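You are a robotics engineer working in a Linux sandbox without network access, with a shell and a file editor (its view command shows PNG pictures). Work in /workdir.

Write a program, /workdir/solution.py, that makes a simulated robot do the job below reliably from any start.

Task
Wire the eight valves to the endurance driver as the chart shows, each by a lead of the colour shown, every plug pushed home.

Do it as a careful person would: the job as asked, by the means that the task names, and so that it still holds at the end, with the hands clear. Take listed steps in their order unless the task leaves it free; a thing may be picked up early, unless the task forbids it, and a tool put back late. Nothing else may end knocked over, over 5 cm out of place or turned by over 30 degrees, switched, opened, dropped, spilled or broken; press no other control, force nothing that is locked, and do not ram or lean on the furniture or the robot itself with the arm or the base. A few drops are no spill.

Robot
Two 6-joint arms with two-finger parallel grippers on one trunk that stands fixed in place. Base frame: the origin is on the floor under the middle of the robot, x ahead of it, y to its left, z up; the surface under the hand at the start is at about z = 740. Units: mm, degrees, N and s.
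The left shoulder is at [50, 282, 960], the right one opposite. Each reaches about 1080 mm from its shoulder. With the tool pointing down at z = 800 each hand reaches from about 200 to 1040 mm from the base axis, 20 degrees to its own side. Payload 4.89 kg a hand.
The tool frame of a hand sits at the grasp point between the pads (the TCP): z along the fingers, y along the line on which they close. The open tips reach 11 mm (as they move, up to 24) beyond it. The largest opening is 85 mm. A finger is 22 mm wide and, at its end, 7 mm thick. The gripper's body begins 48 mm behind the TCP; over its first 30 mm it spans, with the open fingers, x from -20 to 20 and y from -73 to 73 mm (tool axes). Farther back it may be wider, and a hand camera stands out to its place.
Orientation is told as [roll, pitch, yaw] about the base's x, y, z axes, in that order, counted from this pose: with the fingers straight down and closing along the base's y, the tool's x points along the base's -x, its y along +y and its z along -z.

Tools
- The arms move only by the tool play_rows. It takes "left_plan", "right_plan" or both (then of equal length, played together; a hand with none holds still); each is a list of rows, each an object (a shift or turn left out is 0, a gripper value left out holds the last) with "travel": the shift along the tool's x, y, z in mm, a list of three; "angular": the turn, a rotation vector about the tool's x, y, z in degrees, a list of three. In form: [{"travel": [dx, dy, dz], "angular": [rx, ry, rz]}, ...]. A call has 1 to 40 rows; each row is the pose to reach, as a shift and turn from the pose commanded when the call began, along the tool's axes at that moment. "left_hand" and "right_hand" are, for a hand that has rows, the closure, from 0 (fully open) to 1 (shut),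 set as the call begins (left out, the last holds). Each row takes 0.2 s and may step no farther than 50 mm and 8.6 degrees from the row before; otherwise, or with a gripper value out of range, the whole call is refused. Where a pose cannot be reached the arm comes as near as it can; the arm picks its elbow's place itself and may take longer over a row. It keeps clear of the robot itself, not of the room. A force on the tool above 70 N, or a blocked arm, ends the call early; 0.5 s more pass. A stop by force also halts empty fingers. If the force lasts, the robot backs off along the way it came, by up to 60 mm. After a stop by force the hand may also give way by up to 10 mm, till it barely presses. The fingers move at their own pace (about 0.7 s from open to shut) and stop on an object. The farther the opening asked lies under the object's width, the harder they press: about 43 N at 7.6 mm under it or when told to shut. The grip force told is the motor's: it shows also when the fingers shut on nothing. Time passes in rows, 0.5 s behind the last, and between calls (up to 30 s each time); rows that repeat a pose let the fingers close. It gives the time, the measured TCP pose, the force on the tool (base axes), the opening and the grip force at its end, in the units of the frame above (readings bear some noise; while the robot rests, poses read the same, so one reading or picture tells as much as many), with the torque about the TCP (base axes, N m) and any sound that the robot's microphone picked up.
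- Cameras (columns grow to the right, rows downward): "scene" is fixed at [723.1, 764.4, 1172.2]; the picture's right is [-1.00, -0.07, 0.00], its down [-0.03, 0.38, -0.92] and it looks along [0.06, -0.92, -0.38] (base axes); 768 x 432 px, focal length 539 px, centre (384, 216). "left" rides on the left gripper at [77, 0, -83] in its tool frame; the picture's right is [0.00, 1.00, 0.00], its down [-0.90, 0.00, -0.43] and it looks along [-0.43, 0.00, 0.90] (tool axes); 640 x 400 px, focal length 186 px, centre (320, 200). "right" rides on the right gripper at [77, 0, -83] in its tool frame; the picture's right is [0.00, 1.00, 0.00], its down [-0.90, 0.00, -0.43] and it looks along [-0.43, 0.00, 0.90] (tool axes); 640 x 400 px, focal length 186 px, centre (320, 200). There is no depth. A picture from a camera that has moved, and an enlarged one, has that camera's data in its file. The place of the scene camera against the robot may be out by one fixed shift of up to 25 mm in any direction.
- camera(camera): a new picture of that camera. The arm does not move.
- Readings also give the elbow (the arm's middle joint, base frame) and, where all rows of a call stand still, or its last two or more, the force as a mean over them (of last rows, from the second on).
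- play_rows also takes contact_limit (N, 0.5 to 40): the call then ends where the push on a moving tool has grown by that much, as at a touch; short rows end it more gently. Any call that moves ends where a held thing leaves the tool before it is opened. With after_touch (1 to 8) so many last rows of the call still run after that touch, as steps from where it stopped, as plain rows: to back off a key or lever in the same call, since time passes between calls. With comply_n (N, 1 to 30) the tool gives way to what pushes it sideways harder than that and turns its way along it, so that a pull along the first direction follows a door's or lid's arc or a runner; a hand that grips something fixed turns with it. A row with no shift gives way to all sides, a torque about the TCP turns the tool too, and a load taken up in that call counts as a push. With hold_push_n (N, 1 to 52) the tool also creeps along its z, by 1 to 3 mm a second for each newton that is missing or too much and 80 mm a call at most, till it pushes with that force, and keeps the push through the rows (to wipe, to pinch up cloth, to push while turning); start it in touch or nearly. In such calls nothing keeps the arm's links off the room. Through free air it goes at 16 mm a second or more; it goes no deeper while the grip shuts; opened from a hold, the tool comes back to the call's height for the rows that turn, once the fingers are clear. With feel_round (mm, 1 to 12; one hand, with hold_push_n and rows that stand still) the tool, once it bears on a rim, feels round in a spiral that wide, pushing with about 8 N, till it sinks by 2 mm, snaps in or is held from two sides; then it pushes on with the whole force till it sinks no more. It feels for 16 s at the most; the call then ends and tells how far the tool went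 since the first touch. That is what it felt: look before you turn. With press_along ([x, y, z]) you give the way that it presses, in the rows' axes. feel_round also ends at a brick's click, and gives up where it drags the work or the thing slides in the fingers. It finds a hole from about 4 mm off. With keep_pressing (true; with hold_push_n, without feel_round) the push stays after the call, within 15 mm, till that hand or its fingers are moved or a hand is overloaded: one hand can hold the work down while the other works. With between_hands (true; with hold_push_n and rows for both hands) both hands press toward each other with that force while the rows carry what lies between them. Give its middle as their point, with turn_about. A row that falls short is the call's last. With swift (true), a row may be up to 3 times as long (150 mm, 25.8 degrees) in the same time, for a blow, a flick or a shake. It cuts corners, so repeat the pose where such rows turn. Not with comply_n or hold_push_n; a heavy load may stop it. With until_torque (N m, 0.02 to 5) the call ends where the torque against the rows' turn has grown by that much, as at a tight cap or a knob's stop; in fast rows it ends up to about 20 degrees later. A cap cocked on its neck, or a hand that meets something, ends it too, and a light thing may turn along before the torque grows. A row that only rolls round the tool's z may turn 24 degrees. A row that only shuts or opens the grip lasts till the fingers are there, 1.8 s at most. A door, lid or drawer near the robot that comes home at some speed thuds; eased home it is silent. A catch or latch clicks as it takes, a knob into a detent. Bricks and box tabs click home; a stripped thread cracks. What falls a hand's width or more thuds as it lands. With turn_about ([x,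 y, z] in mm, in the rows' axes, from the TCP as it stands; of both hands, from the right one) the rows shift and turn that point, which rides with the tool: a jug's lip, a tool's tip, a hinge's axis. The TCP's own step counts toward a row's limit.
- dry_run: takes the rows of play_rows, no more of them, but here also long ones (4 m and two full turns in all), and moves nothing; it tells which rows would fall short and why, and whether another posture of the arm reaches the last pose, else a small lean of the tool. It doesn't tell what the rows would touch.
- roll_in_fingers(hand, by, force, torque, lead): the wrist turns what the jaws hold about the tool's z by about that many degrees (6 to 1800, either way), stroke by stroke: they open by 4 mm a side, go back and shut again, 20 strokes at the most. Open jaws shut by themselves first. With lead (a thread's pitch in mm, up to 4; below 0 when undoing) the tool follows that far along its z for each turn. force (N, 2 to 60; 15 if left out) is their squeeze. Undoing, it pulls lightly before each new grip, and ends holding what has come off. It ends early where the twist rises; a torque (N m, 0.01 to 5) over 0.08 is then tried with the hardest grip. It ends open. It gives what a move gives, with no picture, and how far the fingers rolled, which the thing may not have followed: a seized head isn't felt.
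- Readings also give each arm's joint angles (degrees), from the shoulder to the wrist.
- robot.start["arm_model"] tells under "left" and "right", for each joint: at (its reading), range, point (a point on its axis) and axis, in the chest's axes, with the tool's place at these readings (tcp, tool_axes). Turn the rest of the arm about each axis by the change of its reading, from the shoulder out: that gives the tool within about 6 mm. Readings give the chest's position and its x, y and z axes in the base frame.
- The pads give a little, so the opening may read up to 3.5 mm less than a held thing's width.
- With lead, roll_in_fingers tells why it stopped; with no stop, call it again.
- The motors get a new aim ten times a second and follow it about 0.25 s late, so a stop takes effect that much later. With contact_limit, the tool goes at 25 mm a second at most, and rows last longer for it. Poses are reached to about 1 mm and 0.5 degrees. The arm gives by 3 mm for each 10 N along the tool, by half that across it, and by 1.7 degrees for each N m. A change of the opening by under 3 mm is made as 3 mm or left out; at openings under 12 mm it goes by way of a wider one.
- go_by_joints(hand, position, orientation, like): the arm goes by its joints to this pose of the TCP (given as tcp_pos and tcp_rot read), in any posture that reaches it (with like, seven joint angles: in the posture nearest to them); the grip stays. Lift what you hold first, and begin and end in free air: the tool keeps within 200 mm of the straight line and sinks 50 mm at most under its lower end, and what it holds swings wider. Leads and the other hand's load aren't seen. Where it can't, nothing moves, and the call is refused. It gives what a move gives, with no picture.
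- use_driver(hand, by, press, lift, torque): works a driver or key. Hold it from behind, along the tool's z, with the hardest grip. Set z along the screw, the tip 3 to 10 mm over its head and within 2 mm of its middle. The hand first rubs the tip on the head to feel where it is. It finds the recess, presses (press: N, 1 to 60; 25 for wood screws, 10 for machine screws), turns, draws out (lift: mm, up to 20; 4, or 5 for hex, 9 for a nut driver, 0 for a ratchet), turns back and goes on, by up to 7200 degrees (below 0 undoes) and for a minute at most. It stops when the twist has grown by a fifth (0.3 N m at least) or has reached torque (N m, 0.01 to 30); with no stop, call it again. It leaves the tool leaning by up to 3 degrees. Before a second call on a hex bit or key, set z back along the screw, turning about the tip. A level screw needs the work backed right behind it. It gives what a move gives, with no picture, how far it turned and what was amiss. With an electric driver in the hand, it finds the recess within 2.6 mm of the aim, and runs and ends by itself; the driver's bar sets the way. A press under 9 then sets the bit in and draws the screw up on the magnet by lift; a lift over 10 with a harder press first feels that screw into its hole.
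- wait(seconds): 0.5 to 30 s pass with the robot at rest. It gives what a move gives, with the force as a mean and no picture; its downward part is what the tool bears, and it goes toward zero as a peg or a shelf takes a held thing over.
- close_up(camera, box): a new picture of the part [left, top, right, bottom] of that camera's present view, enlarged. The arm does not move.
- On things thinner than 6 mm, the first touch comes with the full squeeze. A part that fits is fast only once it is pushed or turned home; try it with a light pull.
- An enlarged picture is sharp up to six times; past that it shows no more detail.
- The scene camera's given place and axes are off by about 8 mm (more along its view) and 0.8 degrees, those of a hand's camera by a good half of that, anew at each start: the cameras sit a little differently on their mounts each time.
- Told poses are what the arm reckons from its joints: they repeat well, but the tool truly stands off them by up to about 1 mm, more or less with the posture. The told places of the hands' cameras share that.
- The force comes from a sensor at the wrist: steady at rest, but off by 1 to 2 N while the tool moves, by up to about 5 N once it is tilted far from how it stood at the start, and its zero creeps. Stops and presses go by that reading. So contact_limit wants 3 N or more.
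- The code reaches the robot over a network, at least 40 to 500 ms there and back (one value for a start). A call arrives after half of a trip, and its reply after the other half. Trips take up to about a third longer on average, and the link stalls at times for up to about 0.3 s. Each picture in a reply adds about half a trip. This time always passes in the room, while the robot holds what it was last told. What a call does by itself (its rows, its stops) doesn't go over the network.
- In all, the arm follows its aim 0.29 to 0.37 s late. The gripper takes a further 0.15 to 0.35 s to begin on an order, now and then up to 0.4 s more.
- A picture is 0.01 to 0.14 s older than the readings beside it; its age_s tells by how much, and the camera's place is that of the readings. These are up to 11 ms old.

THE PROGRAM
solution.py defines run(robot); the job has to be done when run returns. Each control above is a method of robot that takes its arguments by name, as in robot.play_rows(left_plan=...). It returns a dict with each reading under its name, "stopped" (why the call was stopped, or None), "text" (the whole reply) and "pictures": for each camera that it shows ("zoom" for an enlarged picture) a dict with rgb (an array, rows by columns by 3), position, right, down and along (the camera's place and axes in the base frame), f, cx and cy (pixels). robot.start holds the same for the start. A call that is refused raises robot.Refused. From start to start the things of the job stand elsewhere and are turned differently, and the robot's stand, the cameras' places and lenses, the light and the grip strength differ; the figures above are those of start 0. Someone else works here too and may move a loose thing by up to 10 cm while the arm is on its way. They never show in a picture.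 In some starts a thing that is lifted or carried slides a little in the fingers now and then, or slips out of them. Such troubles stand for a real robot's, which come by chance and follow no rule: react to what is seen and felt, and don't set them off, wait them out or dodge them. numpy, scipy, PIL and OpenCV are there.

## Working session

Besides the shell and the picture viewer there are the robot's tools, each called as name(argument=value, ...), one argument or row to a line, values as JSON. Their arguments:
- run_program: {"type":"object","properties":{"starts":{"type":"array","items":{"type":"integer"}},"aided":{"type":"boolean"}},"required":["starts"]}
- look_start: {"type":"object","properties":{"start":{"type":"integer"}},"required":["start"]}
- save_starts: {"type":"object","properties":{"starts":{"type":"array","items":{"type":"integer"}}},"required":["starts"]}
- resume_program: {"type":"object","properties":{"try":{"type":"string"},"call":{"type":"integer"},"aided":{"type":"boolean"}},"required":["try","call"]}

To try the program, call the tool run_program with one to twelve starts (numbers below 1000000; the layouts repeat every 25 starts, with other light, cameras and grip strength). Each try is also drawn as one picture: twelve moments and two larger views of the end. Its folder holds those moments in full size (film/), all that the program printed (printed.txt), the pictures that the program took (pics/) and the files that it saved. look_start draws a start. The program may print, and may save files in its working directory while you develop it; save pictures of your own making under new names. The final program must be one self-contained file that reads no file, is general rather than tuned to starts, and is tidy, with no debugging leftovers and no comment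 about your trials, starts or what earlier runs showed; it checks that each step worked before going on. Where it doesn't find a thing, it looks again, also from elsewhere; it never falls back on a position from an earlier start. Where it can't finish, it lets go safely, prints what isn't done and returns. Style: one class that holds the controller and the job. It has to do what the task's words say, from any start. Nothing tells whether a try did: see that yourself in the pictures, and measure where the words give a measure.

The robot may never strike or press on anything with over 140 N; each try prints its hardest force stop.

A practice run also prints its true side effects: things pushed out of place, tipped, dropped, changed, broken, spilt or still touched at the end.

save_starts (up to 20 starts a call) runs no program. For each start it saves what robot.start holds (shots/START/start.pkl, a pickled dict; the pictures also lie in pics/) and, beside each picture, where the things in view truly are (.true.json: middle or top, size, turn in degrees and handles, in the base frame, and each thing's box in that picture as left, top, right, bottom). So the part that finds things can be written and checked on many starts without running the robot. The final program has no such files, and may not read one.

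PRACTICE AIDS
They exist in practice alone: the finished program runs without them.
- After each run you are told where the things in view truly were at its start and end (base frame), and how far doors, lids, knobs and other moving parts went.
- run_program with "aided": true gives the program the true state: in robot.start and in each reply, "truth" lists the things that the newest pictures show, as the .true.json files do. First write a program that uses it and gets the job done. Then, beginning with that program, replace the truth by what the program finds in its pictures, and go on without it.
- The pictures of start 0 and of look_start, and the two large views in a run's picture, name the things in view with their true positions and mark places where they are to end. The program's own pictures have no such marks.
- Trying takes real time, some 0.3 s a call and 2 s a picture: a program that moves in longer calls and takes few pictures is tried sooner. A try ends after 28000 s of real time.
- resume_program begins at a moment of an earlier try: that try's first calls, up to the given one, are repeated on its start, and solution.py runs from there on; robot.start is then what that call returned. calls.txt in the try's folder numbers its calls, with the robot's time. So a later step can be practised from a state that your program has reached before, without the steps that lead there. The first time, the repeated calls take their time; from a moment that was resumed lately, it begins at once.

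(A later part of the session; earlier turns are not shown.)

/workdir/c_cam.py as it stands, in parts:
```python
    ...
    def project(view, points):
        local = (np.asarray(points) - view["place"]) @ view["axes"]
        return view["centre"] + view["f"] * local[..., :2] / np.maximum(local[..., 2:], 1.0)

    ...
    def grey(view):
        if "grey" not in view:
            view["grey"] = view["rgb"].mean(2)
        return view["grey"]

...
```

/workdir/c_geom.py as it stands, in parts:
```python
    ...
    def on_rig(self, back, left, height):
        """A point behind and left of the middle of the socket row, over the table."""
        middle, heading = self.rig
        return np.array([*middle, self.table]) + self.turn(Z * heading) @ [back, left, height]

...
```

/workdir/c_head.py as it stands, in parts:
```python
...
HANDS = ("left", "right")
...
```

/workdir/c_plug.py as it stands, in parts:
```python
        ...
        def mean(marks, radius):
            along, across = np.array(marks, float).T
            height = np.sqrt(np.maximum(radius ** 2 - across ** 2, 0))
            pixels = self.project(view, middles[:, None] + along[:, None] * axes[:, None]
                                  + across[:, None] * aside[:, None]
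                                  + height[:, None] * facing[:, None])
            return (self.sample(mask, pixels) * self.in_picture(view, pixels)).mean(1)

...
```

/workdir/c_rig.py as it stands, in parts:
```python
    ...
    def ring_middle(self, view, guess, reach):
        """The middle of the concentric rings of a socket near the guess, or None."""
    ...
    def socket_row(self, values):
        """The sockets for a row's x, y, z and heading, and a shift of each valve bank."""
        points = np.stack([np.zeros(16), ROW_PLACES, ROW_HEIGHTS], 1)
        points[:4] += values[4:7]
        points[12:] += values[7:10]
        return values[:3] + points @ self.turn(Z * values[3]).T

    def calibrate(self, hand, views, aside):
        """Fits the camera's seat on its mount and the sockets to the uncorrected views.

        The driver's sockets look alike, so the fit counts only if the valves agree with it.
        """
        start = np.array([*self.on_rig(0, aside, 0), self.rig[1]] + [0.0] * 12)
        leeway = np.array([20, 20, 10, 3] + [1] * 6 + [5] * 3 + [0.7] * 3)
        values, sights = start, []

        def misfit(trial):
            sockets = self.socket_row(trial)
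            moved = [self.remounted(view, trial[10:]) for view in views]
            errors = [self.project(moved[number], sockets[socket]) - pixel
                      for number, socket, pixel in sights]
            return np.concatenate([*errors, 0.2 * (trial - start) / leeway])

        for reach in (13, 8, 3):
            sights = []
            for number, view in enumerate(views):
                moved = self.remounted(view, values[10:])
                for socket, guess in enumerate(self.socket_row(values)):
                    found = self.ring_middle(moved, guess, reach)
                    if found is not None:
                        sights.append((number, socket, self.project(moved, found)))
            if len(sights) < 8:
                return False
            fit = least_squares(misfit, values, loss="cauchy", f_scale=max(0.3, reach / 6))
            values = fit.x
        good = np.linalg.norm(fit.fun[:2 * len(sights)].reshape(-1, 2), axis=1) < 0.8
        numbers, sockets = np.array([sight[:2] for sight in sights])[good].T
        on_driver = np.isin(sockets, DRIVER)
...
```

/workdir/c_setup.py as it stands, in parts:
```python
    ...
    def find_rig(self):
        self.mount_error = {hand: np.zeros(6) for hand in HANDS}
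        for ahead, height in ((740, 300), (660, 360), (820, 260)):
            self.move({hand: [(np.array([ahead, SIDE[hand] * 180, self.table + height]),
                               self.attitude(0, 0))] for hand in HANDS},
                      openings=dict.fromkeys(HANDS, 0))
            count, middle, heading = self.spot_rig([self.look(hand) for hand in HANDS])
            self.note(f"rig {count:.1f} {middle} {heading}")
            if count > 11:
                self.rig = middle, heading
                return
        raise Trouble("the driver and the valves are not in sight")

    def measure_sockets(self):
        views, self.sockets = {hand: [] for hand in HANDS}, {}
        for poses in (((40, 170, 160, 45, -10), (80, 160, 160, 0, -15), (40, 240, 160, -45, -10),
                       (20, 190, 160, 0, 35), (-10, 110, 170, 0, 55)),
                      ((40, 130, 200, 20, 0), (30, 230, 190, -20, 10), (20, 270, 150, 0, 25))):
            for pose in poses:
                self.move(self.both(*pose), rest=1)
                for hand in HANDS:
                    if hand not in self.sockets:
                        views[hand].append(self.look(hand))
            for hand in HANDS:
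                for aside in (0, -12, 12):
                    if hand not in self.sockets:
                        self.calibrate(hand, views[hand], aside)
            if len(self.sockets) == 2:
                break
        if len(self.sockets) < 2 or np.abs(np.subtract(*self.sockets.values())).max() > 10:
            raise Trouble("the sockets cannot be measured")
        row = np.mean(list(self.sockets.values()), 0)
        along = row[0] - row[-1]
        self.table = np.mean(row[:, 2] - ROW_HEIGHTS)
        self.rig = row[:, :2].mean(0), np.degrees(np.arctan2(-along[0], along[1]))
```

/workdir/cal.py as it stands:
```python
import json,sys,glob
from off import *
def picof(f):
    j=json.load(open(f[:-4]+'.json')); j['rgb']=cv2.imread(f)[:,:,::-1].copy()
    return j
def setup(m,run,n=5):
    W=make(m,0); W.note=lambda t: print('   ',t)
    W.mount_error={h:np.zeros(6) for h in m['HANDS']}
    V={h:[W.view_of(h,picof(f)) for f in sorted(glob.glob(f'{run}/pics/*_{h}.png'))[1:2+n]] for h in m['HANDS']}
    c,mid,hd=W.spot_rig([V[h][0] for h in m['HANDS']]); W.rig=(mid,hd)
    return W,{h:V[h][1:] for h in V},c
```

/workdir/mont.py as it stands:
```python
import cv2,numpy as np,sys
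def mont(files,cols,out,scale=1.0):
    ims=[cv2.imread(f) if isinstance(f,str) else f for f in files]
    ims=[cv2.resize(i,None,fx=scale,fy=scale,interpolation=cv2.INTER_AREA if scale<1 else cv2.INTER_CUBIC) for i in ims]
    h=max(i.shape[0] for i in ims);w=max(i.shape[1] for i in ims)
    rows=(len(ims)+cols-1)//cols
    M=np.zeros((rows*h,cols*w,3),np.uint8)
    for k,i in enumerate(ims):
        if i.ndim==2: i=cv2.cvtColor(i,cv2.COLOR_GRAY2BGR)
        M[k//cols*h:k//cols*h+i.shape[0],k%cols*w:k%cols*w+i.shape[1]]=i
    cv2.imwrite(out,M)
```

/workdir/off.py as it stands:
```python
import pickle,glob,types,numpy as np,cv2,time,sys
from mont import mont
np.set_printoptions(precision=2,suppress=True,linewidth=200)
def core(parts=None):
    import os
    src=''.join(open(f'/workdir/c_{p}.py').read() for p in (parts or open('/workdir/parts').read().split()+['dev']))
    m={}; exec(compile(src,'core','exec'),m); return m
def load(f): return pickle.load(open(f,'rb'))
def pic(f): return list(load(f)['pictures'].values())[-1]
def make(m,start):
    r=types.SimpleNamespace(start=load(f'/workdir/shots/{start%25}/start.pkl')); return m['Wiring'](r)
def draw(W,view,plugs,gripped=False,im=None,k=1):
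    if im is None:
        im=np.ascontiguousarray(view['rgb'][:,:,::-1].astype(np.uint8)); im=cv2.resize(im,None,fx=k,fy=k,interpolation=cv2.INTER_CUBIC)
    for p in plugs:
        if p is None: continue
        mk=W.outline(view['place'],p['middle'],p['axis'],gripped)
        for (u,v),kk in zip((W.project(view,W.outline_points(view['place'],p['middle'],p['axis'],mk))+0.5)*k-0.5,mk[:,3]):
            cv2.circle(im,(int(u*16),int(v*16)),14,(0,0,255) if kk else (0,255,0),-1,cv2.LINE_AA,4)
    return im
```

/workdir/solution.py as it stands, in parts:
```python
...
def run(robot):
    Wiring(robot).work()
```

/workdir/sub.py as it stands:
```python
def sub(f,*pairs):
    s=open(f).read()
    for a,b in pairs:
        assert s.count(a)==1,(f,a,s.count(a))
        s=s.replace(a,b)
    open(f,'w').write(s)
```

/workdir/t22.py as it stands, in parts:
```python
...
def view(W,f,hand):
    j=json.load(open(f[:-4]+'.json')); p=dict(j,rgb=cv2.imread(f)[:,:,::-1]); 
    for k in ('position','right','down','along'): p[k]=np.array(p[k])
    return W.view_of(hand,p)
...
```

```bash
cd /workdir && cat > t25.py <<'EOF'
from cal import *
m=core()
W,V,c=setup(m,'runs/019_start302',8)
start=np.array([*W.on_rig(0,0,0),W.rig[1]]+[0.]*12)
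true=W.socket_row(np.array([710,-90,740,0]+[0.]*6))
ims=[]
for k,v in enumerate(V['right'][:6]):
    im=np.ascontiguousarray(v['rgb'][:,:,::-1].astype(np.uint8))
    out=[]
    for s,g in enumerate(W.socket_row(start)):
        u=W.project(v,g); cv2.circle(im,tuple(int(x) for x in u),2,(0,0,255),-1)
        u=W.project(v,true[s]); cv2.circle(im,tuple(int(x) for x in u),2,(255,0,0),-1)
        f=W.ring_middle(v,g,13)
        if f is not None:
            cv2.circle(im,tuple(int(x) for x in W.project(v,f)),2,(0,255,0),-1); out.append((s,(f-g)[:2].round(1).tolist()))
    print(k,out); ims.append(im)
mont(ims,2,'v/a.png')
EOF
python t25.py
```

```text
0 []
1 []
2 [(7, [10.9, -6.7]), (8, [11.8, -5.7]), (9, [12.1, -5.0]), (10, [12.4, -4.3]), (11, [12.8, -3.5])]
3 []
4 []
5 []
```

View /workdir/v/a.png

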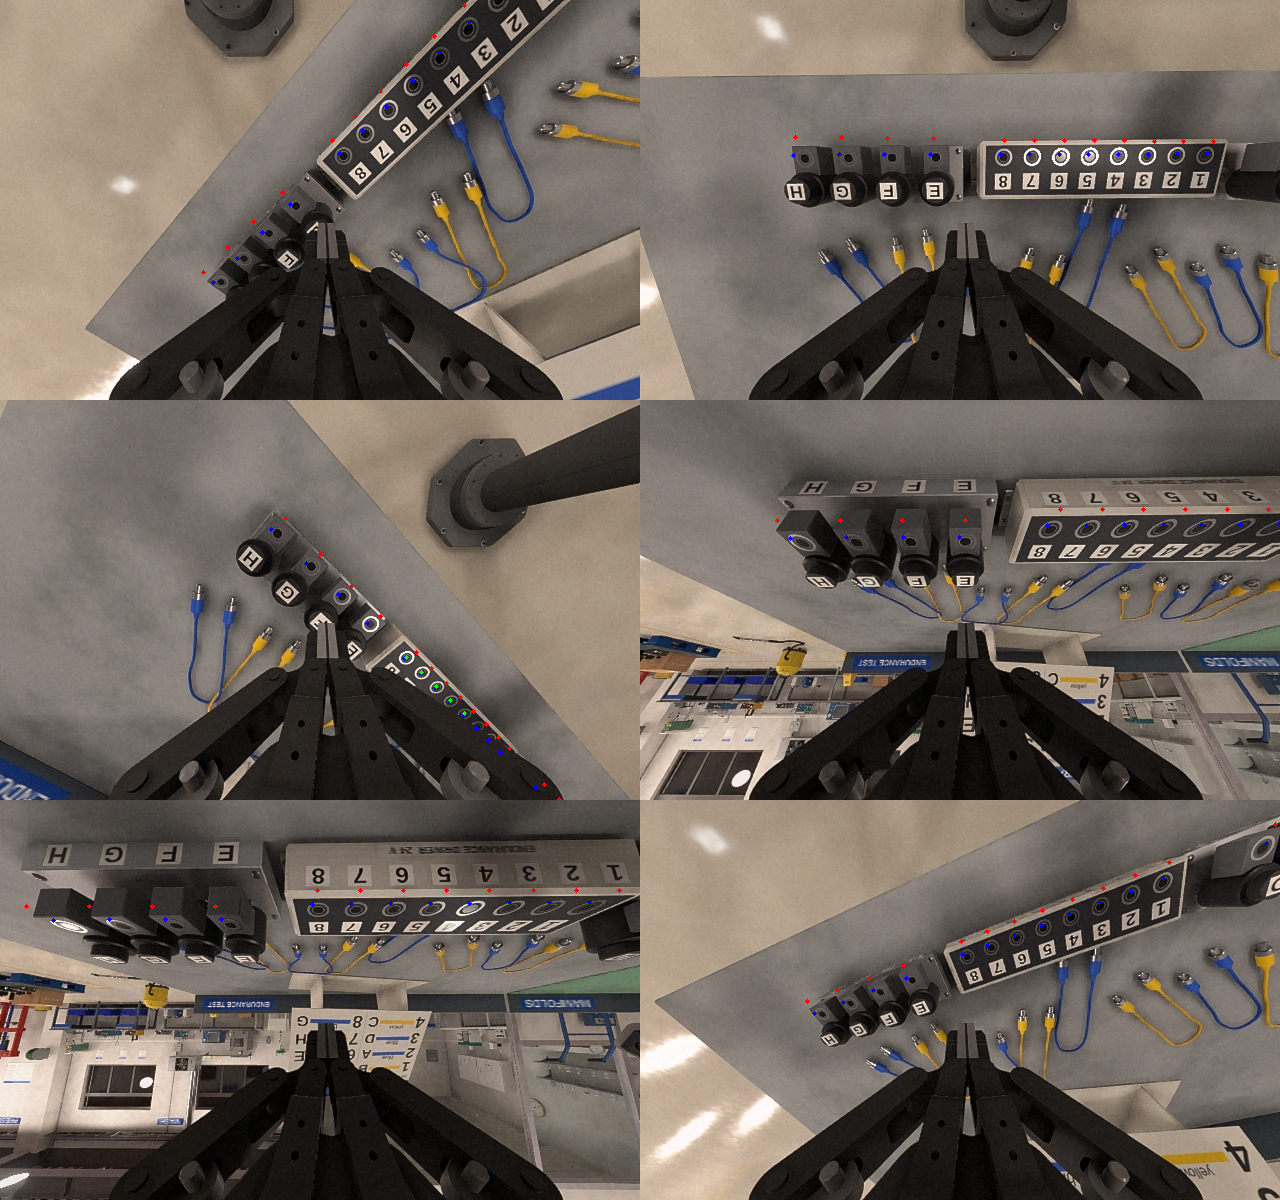

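```bash
cd /workdir && cat > e2.py <<'EOF'
from sub import sub
sub('c_rig.py',
 ('def calibrate(self, hand, views, aside):','def calibrate(self, hand, views, guess):'),
 ('''        start = np.array([*self.on_rig(0, aside, 0), self.rig[1]] + [0.0] * 12)
''','''        start = np.array([*guess, self.rig[1]] + [0.0] * 12)
'''),
 ('''                for socket, guess in enumerate(self.socket_row(values)):
                    found = self.ring_middle(moved, guess, reach)
''','''                for socket, place in enumerate(self.socket_row(values)):
                    found = self.ring_middle(moved, place, reach)
'''))
sub('c_setup.py',
 ('''        views, self.sockets = {hand: [] for hand in HANDS}, {}
''','''        views, self.sockets = {hand: [] for hand in HANDS}, {}
        guesses = [self.on_rig(back, left, 0) for left in (0, -12, 12, -24, 24)
                   for back in (0, 14, -14, 28, -28)]
'''),
 ('''                for aside in (0, -12, 12):
                    if hand not in self.sockets:
                        self.calibrate(hand, views[hand], aside)
''','''                for guess in guesses:
                    if hand not in self.sockets:
                        self.calibrate(hand, views[hand], guess)
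'''))
EOF
python e2.py; cat > t26.py <<'EOF'
from cal import *
from multiprocessing import Pool
import os
def one(run):
    m=core()
    try: W,V,c=setup(m,run,5)
    except Exception as e: return run+' '+repr(e)
    notes=[]; W.note=notes.append
    out=f"{run[5:]} cnt {c:.1f} rig {W.rig[0]} {W.rig[1]}"
    for h in V:
        t=time.time()
        for k,g in enumerate([W.on_rig(b,l,0) for l in (0,-12,12,-24,24) for b in (0,14,-14,28,-28)]):
            if W.calibrate(h,V[h],g): break
        out+=f"\n     k={k} {time.time()-t:.1f}s {notes[-1] if notes else None}"
    return out
runs=[r for r in sorted(glob.glob('runs/01[5-9]_*'))]
print(os.cpu_count())
with Pool(4) as p:
    for o in p.imap(one,runs): print(o)
EOF
OMP_NUM_THREADS=1 python t26.py
```

```text
2
runs/015_start0 IndexError('list index out of range')
016_start0 cnt 15.2 rig [708. -44.] 0.5
     k=0 1.8s left: 49/49 31 [ 9 12 10  9  9] [708.66 -40.36 739.84   0.     0.08   0.     0.14   0.     0.     0.     2.8    2.16   0.32  -0.13   0.52  -0.05]
     k=0 1.4s right: 48/48 31 [ 9 12 12  9  6] [709.78 -40.65 740.37   0.08  -0.07   0.18   0.44  -0.01  -0.18   0.56   3.37   2.17  -9.27   0.01   0.25   0.36]
016_start3 cnt 16.0 rig [716.   8.] 0.0
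     k=0 0.9s left: 49/49 31 [ 9 12 12  8  8] [711.49   8.95 739.58   0.07   0.01   0.09   0.1   -0.     0.     0.    -3.11  -3.92   3.45   0.15   0.3   -0.08]
     k=0 0.6s right: 51/52 31 [ 9 12 12  8 10] [710.16  10.31 740.33   0.02   0.13   0.19   0.49   0.12  -0.17   0.51  -0.32  -2.33   1.4    0.21   0.57  -0.06]
016_start4 cnt 16.0 rig [708.  10.] 0.0
     k=0 1.7s left: 50/50 32 [ 9 12 12  9  8] [709.1    9.17 740.94   0.02   0.13  -0.01  -0.03  -0.     0.    -0.    -0.96   0.27   1.91  -0.11  -0.09  -0.07]
     k=0 0.8s right: 45/46 27 [ 9 12  8  8  8] [710.01  10.01 740.2   -0.06   0.    -0.    -0.     0.09  -0.2    0.44  -4.23   2.81   5.28   0.24  -0.17   0.05]
016_start7 cnt 15.3 rig [708.  60.] 0.0
     k=0 1.8s left: 48/49 32 [ 9 12 12  9  6] [711.23  58.88 740.34   0.17   0.07  -0.06  -0.06   0.     0.     0.    -2.5    1.48   5.53  -0.06   0.35  -0.06]
     k=0 1.7s right: 47/47 30 [ 8 12 12  8  7] [709.89  59.55 739.76   0.02  -0.    -0.    -0.    -0.12  -0.28   0.59   2.4    0.68  12.96  -0.1   -0.52  -0.01]
016_start8 cnt 12.3 rig [710.   8.] 0.0
     k=0 1.6s left: 48/48 30 [ 8 12 12  8  8] [710.43   9.92 739.96  -0.06  -0.17   0.03   0.82   0.    -0.    -0.     1.05  -0.49  11.59   0.08   0.1   -0.09]
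     k=0 1.4s right: 50/50 31 [ 9 12 12  9  8] [710.76  10.3  740.62  -0.15   0.07   0.21   0.5    0.14   0.07  -0.02   3.52   1.95 -12.47  -0.03  -0.27   0.03]
016_start9 cnt 16.0 rig [708.   8.] 0.0
     k=0 1.4s left: 48/49 30 [ 8 12  9  9 10] [709.66  10.55 740.86  -0.01  -0.16  -0.09   0.3    0.    -0.     0.     2.81   4.4   -0.08   0.48   0.05  -0.06]
     k=0 1.4s right: 45/46 29 [ 9 12 10  8  6] [709.95  10.04 740.29  -0.09  -0.    -0.    -0.     0.09  -0.05   0.19  -2.74   0.52   5.72  -0.14  -0.     0.36]
017_start11 cnt 16.0 rig [712. -38.] 0.0
     k=0 1.5s left: 51/51 33 [ 9 12 12  9  9] [711.43 -40.07 740.16   0.11   0.14  -0.05  -0.01   0.    -0.    -0.    -5.79   3.34   1.73   0.49   0.18  -0.23]
     k=0 1.3s right: 49/51 32 [ 9 12 11  8  9] [709.75 -39.31 740.     0.06  -0.     0.     0.     0.24  -0.22   0.74   0.41   1.04   2.34   0.39  -0.03  -0.09]
017_start12 cnt 15.1 rig [710.  54.] -0.5
     k=0 1.4s left: 49/49 31 [ 9 12 10  9  9] [710.83  58.56 740.39  -0.07  -0.15   0.31   0.3    0.     0.     0.     4.21   0.52  -3.66  -0.15   0.43  -0.24]
     k=0 1.5s right: 40/40 27 [ 8 10 10  7  5] [710.68  60.21 740.42  -0.06   0.31   0.22   0.57  -0.19  -0.08   0.5    2.12   1.73  -8.37   0.14   0.1   -0.23]
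017_start13 cnt 16.0 rig [706.  10.] -0.5
     k=0 1.2s left: 47/48 31 [ 9 12 12  9  5] [708.88  10.51 739.74   0.2    0.09   0.12   0.59  -0.    -0.    -0.     0.19   0.64   4.24  -0.23   0.13  -0.31]
     k=0 1.5s right: 37/37 22 [ 8 12  7  7  3] [709.47   9.57 739.82   0.06  -0.     0.     0.     0.15   0.14  -0.16  -2.86   0.52  -5.61  -0.42  -0.15   0.22]
017_start14 cnt 15.7 rig [710.  14.] 0.0
     k=0 1.4s left: 47/47 30 [ 9 12 11  9  6] [709.42   9.63 740.54  -0.05  -0.12  -0.16   0.34  -0.    -0.    -0.    -3.68   3.83  -4.75   0.34  -0.28   0.12]
     k=0 1.2s right: 47/47 31 [ 9 12 11  9  6] [709.89   9.85 739.47  -0.03  -0.    -0.     0.    -0.06  -0.32   0.47  -0.32  -0.02   2.45   0.07  -0.25   0.01]
017_start15 cnt 15.9 rig [714. -88.] 0.5
     k=0 1.2s left: 49/49 31 [ 9 12 12  8  8] [711.88 -89.79 739.76   0.13  -0.08   0.13   0.37   0.    -0.    -0.    -1.57  -3.38   3.45  -0.15   1.11  -0.57]
     k=0 1.4s right: 48/48 31 [ 9 12 13  8  6] [709.64 -89.15 740.44   0.01   0.07   0.19   0.48   0.11  -0.04   0.26   0.36  -4.47  -0.83  -0.03  -0.16   0.23]
017_start16 cnt 15.6 rig [716. 104.] 0.0
     k=0 1.0s left: 50/50 32 [ 9 12 12  9  8] [711.37 109.65 740.69   0.03   0.04  -0.15   0.06   0.     0.    -0.     4.7   -1.64  -2.84   0.1    0.09   0.29]
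     k=0 1.3s right: 47/49 29 [ 8 12 12  8  7] [709.83 109.81 739.92   0.12   0.    -0.     0.    -0.09   0.16   0.74  -0.41  -1.68   5.21   0.64   0.71   0.06]
017_start17 cnt 16.0 rig [710.  18.] 0.0
     k=0 1.1s left: 51/51 33 [ 9 12 12  9  9] [707.92   9.96 740.48  -0.13   0.18  -0.04   0.19  -0.     0.    -0.    -6.65   1.42   3.05   0.38  -0.26   0.31]
     k=0 1.3s right: 51/53 32 [ 9 12 12  8 10] [710.07   9.9  740.16  -0.17   0.58   0.05   0.14   0.07   0.24   0.27   3.66  -1.91   0.48  -0.39   0.21  -0.16]
017_start18 cnt 13.8 rig [714.  12.] 0.5
     k=0 1.1s left: 50/50 32 [ 9 12 11  9  9] [709.83   8.26 740.26   0.06   0.1    0.02   0.1   -0.     0.    -0.    -0.7    2.32  -6.31   0.14  -0.32   0.28]
     k=0 1.4s right: 50/50 31 [ 9 12 12  8  9] [710.62   9.75 740.4    0.04   0.    -0.    -0.     0.01  -0.17   0.43   0.63  -4.48   7.65   0.05   0.01  -0.35]
017_start19 cnt 15.3 rig [710. -42.] 0.5
     k=0 1.5s left: 51/51 33 [ 9 12 12  9  9] [712.33 -40.35 740.84   0.11  -0.06   0.11   0.17   0.     0.     0.    -3.48  -1.58   3.6    0.21  -0.09  -0.  ]
     k=0 1.4s right: 50/50 32 [ 9 12 12  9  8] [709.55 -40.22 740.52   0.26   0.     0.     0.    -0.    -0.21   0.68  -0.94  -0.21   3.52  -0.09   0.64   0.17]
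017_start20 cnt 16.0 rig [712.   8.] 0.0
     k=0 1.3s left: 51/52 33 [ 8 12 12  9 10] [710.76  10.36 741.14  -0.06   0.03   0.08   0.05   0.     0.    -0.     2.91  -1.62  -6.1   -0.07   0.41   0.03]
     k=0 1.4s right: 43/43 27 [ 8 12 12  7  4] [710.42  10.82 740.13  -0.14   0.23   0.18   0.45  -0.08  -0.22   0.68   6.24  -0.78  -4.29  -0.32  -0.4   -0.13]
017_start21 cnt 14.5 rig [716.  22.] 0.0
     k=0 1.0s left: 48/49 30 [ 7 12 13  8  8] [710.57  11.02 739.62  -0.02  -0.09  -0.1    0.47  -0.17  -0.22   0.59  -3.75  -2.67  -0.13   0.33  -0.59  -0.19]
     k=5 5.2s right: 50/50 32 [ 9 12 14  9  6] [709.74  10.26 740.7    0.05   0.18   0.07   0.38   0.1    0.02   0.42   0.96   0.62  -8.8    0.23   0.2    0.4 ]
017_start22 cnt 16.0 rig [710.  14.] 0.0
     k=0 1.6s left: 50/52 32 [ 8 12 11  9 10] [711.2   11.83 740.15   0.13  -0.18  -0.02   0.54  -0.    -0.    -0.    -0.09   0.26  -0.12  -0.29   0.09  -0.22]
     k=0 1.4s right: 49/51 31 [ 9 12 10  9  9] [710.18  10.59 740.77   0.12  -0.     0.     0.     0.19  -0.09  -0.03  -1.89   0.82   0.03   0.2   -0.13   0.31]
018_start10 cnt 15.5 rig [712.  62.] -1.0
     k=0 1.7s left: 51/51 32 [ 9 12 12  8 10] [712.3   60.26 739.99   0.08  -0.05  -0.09   0.51  -0.     0.    -0.     0.87  -2.03   4.33   0.58  -0.02  -0.2 ]
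     k=24 17.9s right: 15/15 15 [4 3 6 0 2] [710.48  92.21 740.34  -0.14   0.    -0.     0.     0.    -0.    -0.    -1.02   0.43   1.59  -0.22  -0.24   0.23]
018_start16 cnt 15.7 rig [716. 104.] 0.0
     k=0 0.6s left: 50/50 32 [ 9 12 12  9  8] [711.4  109.73 740.72   0.04   0.05  -0.26   0.07   0.    -0.    -0.     4.77  -1.7   -2.77   0.1    0.09   0.28]
     k=0 0.8s right: 47/49 29 [ 8 12 12  8  7] [709.77 109.79 739.9    0.12  -0.     0.     0.    -0.05   0.14   0.68  -0.37  -1.75   5.16   0.64   0.7    0.05]
018_start21 cnt 14.5 rig [716.  22.] 0.0
     k=0 0.8s left: 50/52 31 [ 7 12 13  9  9] [710.63  10.97 739.6    0.04   0.05  -0.08   0.44   0.28  -0.3    0.84  -3.83  -2.82  -0.16   0.3   -0.57  -0.2 ]
     k=5 4.0s right: 50/50 32 [ 9 12 14  9  6] [709.82  10.42 740.64  -0.01   0.13   0.2    0.47   0.16  -0.01   0.38   1.03   0.43  -8.81   0.2    0.21   0.43]
018_start23 cnt 14.5 rig [708.  10.] 0.0
     k=0 1.6s left: 40/40 28 [ 7 10 11  7  5] [709.87   8.74 740.27  -0.05  -0.05   0.14   0.24  -0.     0.    -0.    -0.11   0.51  -2.79  -0.51   0.13  -0.12]
     k=0 1.0s right: 49/49 32 [ 9 12 11  9  8] [710.51  10.01 740.56  -0.02   0.     0.     0.     0.     0.09   0.45  -0.29   0.37  -9.22  -0.31   0.06  -0.44]
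018_start24 cnt 15.8 rig [712.  60.] -0.5
     k=0 1.6s left: 50/51 33 [ 9 12 12  9  8] [709.1   62.17 739.93  -0.21  -0.13   0.24   0.7   -0.     0.     0.     2.93  -3.16  -6.2   -0.09  -0.26  -0.26]
     k=0 1.4s right: 48/48 30 [ 9 12 14  8  5] [710.37  60.72 740.51  -0.16   0.07   0.2    0.52   0.03   0.31   0.04   1.7   -2.89  -9.6   -0.83  -0.08   0.04]
018_start4 cnt 16.0 rig [708.  10.] 0.0
     k=0 0.9s left: 50/50 32 [ 9 12 12  9  8] [709.16   9.18 740.94   0.02   0.11  -0.05  -0.13   0.     0.    -0.    -0.94   0.32   1.96  -0.1   -0.1   -0.08]
     k=0 0.9s right: 46/46 28 [ 9 12  9  8  8] [710.    10.05 740.17  -0.07   0.    -0.     0.     0.12  -0.19   0.38  -4.21   2.79   5.3    0.25  -0.16   0.06]
019_start100 cnt 15.9 rig [712. -36.] -1.0
     k=0 1.5s left: 38/38 28 [ 8  9 11  7  3] [711.02 -40.74 740.62   0.14   0.16   0.09   0.24  -0.    -0.     0.    -1.46  -3.21  -5.52   0.36  -0.18  -0.54]
     k=0 1.4s right: 48/48 31 [ 9 12 11  9  7] [710.05 -39.67 740.41   0.04   0.     0.     0.     0.01  -0.16   0.3   -2.83   2.46   0.43   0.24  -0.06   0.13]
019_start116 cnt 15.7 rig [712. 108.] 0.5
     k=0 1.1s left: 48/48 31 [ 9 12 12  9  6] [708.54 110.14 740.17   0.01   0.08   0.13   0.28  -0.    -0.     0.     3.3   -1.04  -1.19   0.04  -0.01  -0.04]
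     k=0 1.4s right: 49/50 32 [ 9 12 12  9  7] [709.45 110.8  740.95   0.16  -0.     0.    -0.    -0.09  -0.13   0.15   1.31  -3.89  -0.78   0.12   0.02  -0.35]
019_start201 cnt 15.7 rig [708.  12.] 0.5
     k=0 1.3s left: 50/50 32 [ 9 12 11  9  9] [708.9    8.91 739.89   0.02  -0.05  -0.     0.45   0.    -0.    -0.     0.97   1.64  -0.25  -0.23  -0.41  -0.29]
     k=0 1.2s right: 46/46 30 [ 9 12 12  8  5] [709.59   9.63 740.1    0.05  -0.    -0.     0.    -0.01  -0.06   0.51  -2.39  -1.93   5.54   0.2    0.     0.28]
019_start221 cnt 15.3 rig [710.  16.] -0.5
     k=0 1.3s left: 49/49 31 [ 9 12 10  9  9] [711.75   9.15 739.59   0.12   0.24  -0.08   0.07   0.     0.    -0.     2.04   1.    -4.91  -0.02   0.22   0.08]
     k=0 1.4s right: 47/47 31 [ 9 12 11  9  6] [710.32  10.37 740.5    0.12  -0.     0.    -0.    -0.09  -0.23   0.47  -4.5   -1.62   2.21  -0.55   0.27  -0.51]
019_start302 cnt 13.6 rig [696. -86.] -0.5
     k=0 1.2s left: 47/47 28 [ 8 12  8  9 10] [708.79 -89.2  740.29   0.02  -0.08   0.1    0.65  -0.    -0.     0.    -0.21   4.41   9.1   -0.77  -0.48  -0.65]
     k=1 1.9s right: 44/44 28 [10 12  9  8  5] [709.36 -89.7  740.16   0.05   0.    -0.    -0.     0.03  -0.09  -0.25  -3.7   -1.82  -6.72  -0.09  -0.17   0.14]
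019_start323 cnt 16.0 rig [708.   8.] -0.5
     k=0 1.4s left: 49/51 32 [ 9 12 11  9  8] [710.33   8.94 739.96  -0.04  -0.1   -0.13   0.52  -0.     0.     0.     0.64   1.49   3.78   0.03   0.    -0.29]
     k=0 1.4s right: 46/46 30 [ 9 12 12  8  5] [710.72   9.98 740.45  -0.09  -0.     0.    -0.    -0.04   0.1    0.26  -0.97  -0.59   2.23  -0.45  -0.15  -0.06]
019_start403 cnt 13.8 rig [708.  12.] 0.0
     k=0 1.3s left: 49/50 31 [ 7 12 12  8 10] [712.11  10.69 739.97   0.    -0.28   0.12   0.92  -0.    -0.    -0.    -1.6    0.76   8.8   -0.24  -0.06  -0.52]
     k=0 1.3s right: 47/47 31 [ 9 12 11  9  6] [710.06  10.76 740.41  -0.01  -0.     0.     0.     0.08  -0.17   0.04   1.47   1.75  -5.01   0.06   0.06   0.12]
019_start505 cnt 15.9 rig [706. -40.] 0.0
     k=0 1.4s left: 43/43 27 [ 9 11 10  8  5] [711.49 -39.8  740.08   0.09   0.08   0.44   0.34  -0.    -0.    -0.     0.33   1.64   2.46  -0.55   0.24  -0.54]
     k=0 1.3s right: 45/46 29 [ 9 12  8  9  7] [710.64 -40.1  740.78  -0.    -0.    -0.     0.     0.19   0.06   0.01   0.21   4.23  -5.34  -0.27   0.46  -0.06]
019_start606 cnt 15.5 rig [708.  10.] -0.5
     k=0 1.5s left: 45/46 28 [ 9 12  9  9  6] [710.94   9.78 740.46  -0.05  -0.15   0.22   0.44  -0.    -0.     0.     2.94   2.57  -3.01   0.14  -0.14  -0.52]
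     k=0 1.6s right: 49/49 31 [ 9 12 10  9  9] [710.21   9.97 739.99  -0.07   0.    -0.    -0.     0.     0.16   0.37  -1.73   2.09  -2.31  -0.35   0.16   0.37]
019_start707 cnt 14.9 rig [714.  60.] -0.5
     k=0 1.4s left: 51/52 33 [ 8 12 12  9 10] [708.83  60.37 740.01   0.05  -0.08  -0.14   0.18  -0.    -0.    -0.     1.76  -5.38  -6.99  -0.41   0.19  -0.66]
     k=0 1.0s right: 47/47 30 [ 8 12 12  8  7] [709.84  60.15 740.1    0.07   0.     0.     0.    -0.15  -0.15   0.43   1.51  -1.     8.13   0.09   0.22  -0.17]
019_start808 cnt 16.0 rig [714.  10.] 0.0
     k=0 1.3s left: 51/52 33 [ 9 12 13  9  8] [711.9    9.16 740.5    0.03  -0.12  -0.12   0.01  -0.83  -0.43   1.24  -4.37  -2.62  -8.08  -0.23   0.04  -0.02]
     k=0 0.8s right: 51/51 32 [ 9 12 13  9  8] [710.35  11.2  740.05   0.25   0.44   0.23   0.58  -0.11  -0.32   0.63   0.78  -0.86  -5.13   0.12   0.1   -0.19]
019_start909 cnt 12.1 rig [720.  16.] 0.0
     k=24 9.9s left: 30/30 24 [6 7 9 5 3] [711.58  42.57 740.12   0.14   0.05  14.13   0.43   0.     0.     0.    -1.45  -7.3   -8.62  -0.2    0.08  -0.1 ]
     k=0 0.7s right: 49/50 30 [ 9 12  9  9 10] [709.8   10.13 740.44   0.07   0.     0.    -0.     0.13  -0.11   0.5   -6.18   4.46  -5.09  -0.42   0.55   0.13]
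```

```bash
cd /workdir && cat > t27.py <<'EOF'
from cal import *
m=core()
ims=[]
for run,h in (('018_start10','right'),('019_start909','left'),('019_start100','left')):
    W,V,c=setup(m,'runs/'+run,8)
    for k in (1,3):
        ims.append(np.ascontiguousarray(V[h][k]['rgb'][:,:,::-1].astype(np.uint8)))
    for n in (5,8):
        for g in [W.on_rig(b,l,0) for l in (0,) for b in (0,14,-14)]:
            print(run,n,W.calibrate(h,V[h][:n],g))
mont(ims,2,'v/a.png')
EOF
python t27.py
```

```text
    right: 28/28 19 [6 6 9 4 3] [710.37  59.77 740.56  -0.12   0.     0.     0.     0.03   0.11   0.01  -1.6    0.51   2.15  -0.19  -0.1    0.22]
018_start10 5 False
018_start10 5 False
    right: 28/28 19 [6 6 9 4 3] [710.36  59.77 740.55  -0.11  -0.    -0.     0.     0.03   0.11   0.01  -1.6    0.51   2.15  -0.19  -0.1    0.22]
018_start10 5 False
    right: 45/45 28 [6 6 9 4 3 8 5 4] [710.11  59.76 740.52  -0.03   0.    -0.     0.    -0.02   0.13   0.14  -1.44   0.4    2.01  -0.22  -0.14   0.14]
018_start10 8 True
018_start10 8 False
    right: 45/45 28 [6 6 9 4 3 8 5 4] [710.1   59.76 740.52  -0.03   0.    -0.     0.    -0.02   0.14   0.14  -1.45   0.41   2.01  -0.22  -0.14   0.14]
018_start10 8 True
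    left: 36/36 27 [ 7  9 10  6  4] [711.6   10.54 740.07   0.13   0.02   0.21   0.37   0.     0.    -0.    -1.39  -7.36  -8.6   -0.2    0.06  -0.11]
019_start909 5 False
    left: 36/36 27 [ 7  9 10  6  4] [711.58  10.54 740.07   0.12  -0.     0.22   0.39  -0.     0.     0.    -1.4   -7.36  -8.62  -0.2    0.07  -0.1 ]
019_start909 5 False
    left: 34/34 25 [7 9 9 6 3] [711.71  10.51 740.1    0.16   0.04   0.19   0.37   0.    -0.     0.    -1.45  -7.3   -8.61  -0.19   0.07  -0.13]
019_start909 5 False
    left: 54/54 36 [ 7  9 10  6  3  9  5  5] [711.48  10.61 740.16   0.09  -0.04   0.11   0.35   0.    -0.     0.    -1.38  -7.29  -8.66  -0.19   0.06  -0.08]
019_start909 8 True
    left: 52/52 35 [7 9 9 6 3 9 4 5] [711.48  10.61 740.14   0.09  -0.07   0.1    0.37   0.    -0.     0.    -1.38  -7.32  -8.65  -0.2    0.05  -0.08]
019_start909 8 True
    left: 53/53 35 [7 9 9 6 3 9 5 5] [711.5   10.63 740.15   0.1   -0.05   0.1    0.38   0.     0.     0.    -1.39  -7.29  -8.67  -0.2    0.06  -0.08]
019_start909 8 True
    left: 38/38 28 [ 8  9 11  7  3] [711.02 -40.74 740.62   0.14   0.16   0.09   0.24  -0.    -0.     0.    -1.46  -3.21  -5.52   0.36  -0.18  -0.54]
019_start100 5 True
    left: 38/38 28 [ 8  9 11  7  3] [711.   -40.74 740.61   0.14   0.16   0.11   0.24   0.     0.     0.    -1.46  -3.22  -5.53   0.36  -0.18  -0.54]
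019_start100 5 True
019_start100 5 False
    left: 38/38 28 [ 8  9 11  7  3] [711.02 -40.74 740.62   0.14   0.16   0.09   0.24  -0.    -0.     0.    -1.46  -3.21  -5.52   0.36  -0.18  -0.54]
019_start100 8 True
    left: 38/38 28 [ 8  9 11  7  3] [711.   -40.74 740.61   0.14   0.16   0.11   0.24   0.     0.     0.    -1.46  -3.22  -5.53   0.36  -0.18  -0.54]
019_start100 8 True
019_start100 8 False
```

View /workdir/v/a.png

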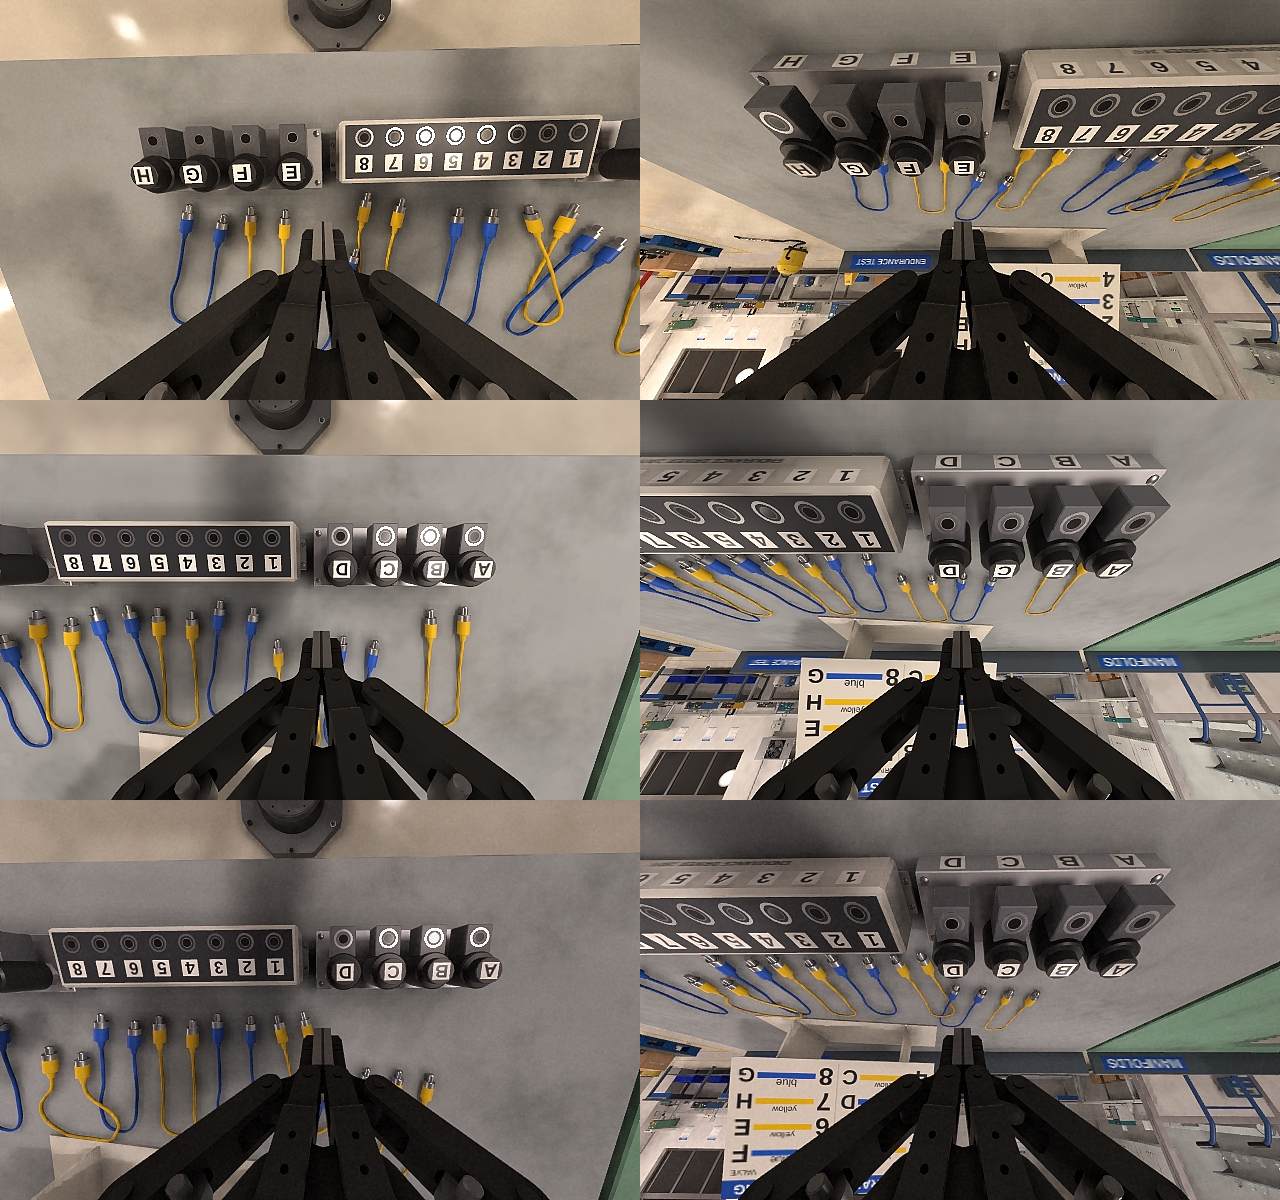

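```bash
cd /workdir && cat > t28.py <<'EOF'
from cal import *
from multiprocessing import Pool
import re
def one(run):
    m=core()
    W,V,c=setup(m,run,5)
    notes=[]; W.note=notes.append
    out=f"{run[5:]:13s}"
    res=[]
    for h in V:
        for sg in (0,0.5,0.8):
            views=[dict(v,grey=cv2.GaussianBlur(v['rgb'].mean(2),(0,0),sg) if sg else v['rgb'].mean(2)) for v in V[h]]
            y=round((W.rig[0][1]-10)/50)*50+10
            notes.clear(); ok=W.calibrate(h,views,np.array([710,y,740.]))
            g,n,d=map(int,re.match(r'\w+: (\d+)/(\d+) (\d+)',notes[-1]).groups())
            tr=W.socket_row(np.array([710,y,740,0]+[0.]*6))
            sel=slice(0,12) if h=='left' else slice(4,16)
            err=(W.sockets[h]-tr)[sel].mean(0) if ok else np.full(3,np.nan)
            out+=f" |{g}/{n} v{g-d}"
            res.append([g,n,g-d,*err])
        out+='   '
    return out,res
runs=[r for r in sorted(glob.glob('runs/01[6-9]_*'))]
R=[]
with Pool(2) as p:
    for o,r in p.imap(one,runs): print(o); R.append(r)
R=np.array(R)
print(np.nanmean(R,0)); print(np.nanstd(R,0)); print(np.nanmin(R,0))
print('diff',np.nanstd(R[:,1,3:]-R[:,0,3:],0),np.nanstd(R[:,2,3:]-R[:,0,3:],0))
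EOF
OMP_NUM_THREADS=1 python t28.py
```

```text
016_start0    |49/49 v18 |49/50 v18 |49/50 v18    |48/48 v17 |51/51 v19 |52/53 v19   
016_start3    |49/49 v18 |49/49 v18 |48/50 v17    |51/52 v20 |51/52 v20 |49/52 v19   
016_start4    |50/50 v18 |50/50 v18 |49/50 v17    |45/46 v18 |45/47 v19 |45/47 v18   
016_start7    |48/49 v16 |50/51 v17 |51/52 v18    |47/47 v17 |48/48 v18 |49/49 v19   
016_start8    |48/48 v18 |48/48 v18 |48/49 v18    |50/50 v19 |51/51 v19 |51/53 v19   
016_start9    |48/49 v18 |48/49 v18 |47/49 v17    |45/46 v16 |48/50 v18 |48/50 v18   
017_start11   |51/51 v18 |52/52 v19 |52/52 v19    |49/51 v17 |49/51 v17 |49/51 v17   
017_start12   |49/49 v18 |49/49 v18 |49/50 v18    |41/41 v14 |48/48 v17 |52/53 v20   
017_start13   |47/48 v16 |50/50 v18 |51/51 v19    |38/38 v15 |47/47 v17 |49/50 v18   
017_start14   |47/47 v17 |49/49 v18 |51/51 v19    |47/47 v16 |51/51 v18 |52/52 v19   
017_start15   |49/49 v18 |50/50 v19 |50/50 v19    |48/48 v17 |51/51 v19 |52/53 v19   
017_start16   |50/50 v18 |52/52 v19 |52/52 v19    |47/49 v18 |47/49 v18 |47/49 v19   
017_start17   |51/51 v18 |52/52 v19 |52/52 v19    |51/53 v19 |51/53 v19 |50/53 v19   
017_start18   |50/50 v18 |52/52 v19 |51/51 v19    |50/50 v19 |50/50 v19 |50/50 v19   
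017_start19   |51/51 v18 |51/51 v18 |50/52 v17    |50/50 v18 |52/52 v19 |52/52 v19   
017_start20   |51/52 v18 |51/52 v18 |49/52 v16    |43/43 v16 |50/50 v18 |52/53 v19   
017_start21   |48/49 v18 |49/50 v19 |48/50 v18    |50/50 v18 |53/53 v20 |54/54 v21   
017_start22   |50/52 v18 |50/52 v18 |50/52 v17    |49/51 v18 |48/51 v18 |46/50 v17   
018_start10   |51/51 v19 |51/51 v19 |49/51 v17    |28/28 v9 |47/47 v16 |51/51 v18   
018_start16   |50/50 v18 |52/52 v19 |51/52 v18    |47/49 v18 |47/49 v18 |47/49 v19   
018_start21   |50/52 v19 |50/52 v19 |49/51 v18    |50/50 v18 |53/53 v20 |55/55 v21   
018_start23   |40/40 v12 |49/49 v18 |52/52 v19    |49/49 v17 |51/51 v19 |51/51 v19   
018_start24   |50/51 v17 |52/52 v19 |51/52 v18    |48/48 v18 |50/50 v18 |53/53 v20   
018_start4    |50/50 v18 |50/50 v18 |50/51 v17    |46/46 v18 |47/47 v19 |46/47 v18   
019_start100  |38/38 v10 |49/50 v18 |53/53 v20    |48/48 v17 |51/51 v19 |50/51 v18   
019_start116  |48/48 v17 |50/50 v18 |52/52 v19    |49/50 v17 |50/51 v17 |50/52 v17   
019_start201  |50/50 v18 |51/51 v19 |50/51 v18    |46/46 v16 |50/50 v18 |52/52 v19   
019_start221  |48/49 v17 |50/50 v19 |48/50 v17    |47/47 v16 |50/50 v18 |49/52 v17   
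019_start302  |47/47 v19 |46/47 v18 |46/47 v18    |44/44 v16 |47/47 v17 |52/52 v19   
019_start323  |49/51 v17 |50/51 v18 |50/51 v18    |46/46 v16 |51/51 v18 |51/51 v18   
019_start403  |49/50 v18 |49/50 v18 |49/50 v18    |47/47 v16 |50/50 v18 |50/50 v18   
019_start505  |43/43 v16 |49/49 v18 |50/50 v19    |45/46 v16 |48/49 v19 |48/49 v19   
019_start606  |45/46 v17 |46/47 v17 |49/49 v19    |49/49 v18 |49/49 v18 |49/49 v18   
019_start707  |51/52 v18 |50/52 v17 |50/52 v17    |47/47 v17 |48/48 v18 |49/49 v19   
019_start808  |51/52 v18 |52/53 v19 |51/52 v18    |51/51 v19 |52/52 v19 |52/52 v19   
019_start909  |34/34 v9 |49/49 v18 |53/53 v20    |49/50 v19 |48/50 v18 |46/50 v18   
[[48.06 48.53 17.11  0.36 -0.13  0.34]
 [49.89 50.36 18.28  0.4  -0.12  0.33]
 [50.   50.94 18.11  0.43 -0.13  0.3 ]
 [46.81 47.25 17.03  0.07  0.15  0.42]
 [49.44 50.   18.31  0.08  0.12  0.43]
 [50.   51.08 18.67  0.11  0.14  0.42]]
[[3.73 3.91 2.2  1.18 0.88 0.39]
 [1.51 1.47 0.61 1.18 0.88 0.39]
 [1.62 1.27 0.94 1.19 0.88 0.4 ]
 [4.21 4.41 1.86 0.34 0.42 0.3 ]
 [1.92 1.75 0.91 0.33 0.4  0.29]
 [2.33 1.85 0.94 0.33 0.4  0.28]]
[[34.   34.    9.   -1.83 -1.73 -0.39]
 [46.   47.   17.   -1.83 -1.74 -0.35]
 [46.   47.   16.   -1.83 -1.77 -0.4 ]
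 [28.   28.    9.   -0.56 -0.71 -0.37]
 [45.   47.   16.   -0.51 -0.63 -0.33]
 [45.   47.   17.   -0.53 -0.57 -0.31]]
diff [0.04 0.03 0.03] [0.05 0.05 0.05]
```

```bash
cd /workdir && grep -n "self.grey(" c_*.py; cat > e3.py <<'EOF'
from sub import sub
sub('c_cam.py',
 ('view["grey"] = view["rgb"].mean(2)','view["grey"] = cv2.GaussianBlur(view["rgb"].mean(2), (0, 0), 0.6)'))
sub('c_setup.py',
 ('''        for ahead, height in ((740, 300), (660, 360), (820, 260)):
''','''        for ahead, height in np.roll([(740, 300), (660, 360), (820, 260)], -self.setbacks, 0):
'''),
 ('if count > 11:','if count > 9:'))
EOF
python e3.py; cat > ends.py <<'EOF'
import sys,glob,cv2,numpy as np
from mont import mont
runs=sorted(glob.glob(f'runs/{sys.argv[1]}_start*'))
ims=[]
for r in runs:
    fs=sorted(glob.glob(r+'/pics/*_zoom.png'),key=lambda f:int(f.split('/')[-1].split('_')[0]))[-2:]
    if not fs: continue
    im=np.hstack([cv2.resize(cv2.imread(f),(640,400))[::-1,::-1][70:330] for f in fs]); im=np.ascontiguousarray(im)
    cv2.putText(im,r[5:],(5,20),0,0.7,(255,0,255),2); ims.append(im)
mont(ims[:6],1,'v/a.png'); 
if ims[6:]: mont(ims[6:],1,'v/b.png')
EOF
ls runs/019_start100/pics | tail -4; python ends.py 019
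```

```text
c_rig.py:36:        patch = self.flatten(view, self.grey(view), guess, grid[:, None] * X, grid[:, None] * Y)
613_zoom.json
613_zoom.png
614_zoom.json
614_zoom.png
```

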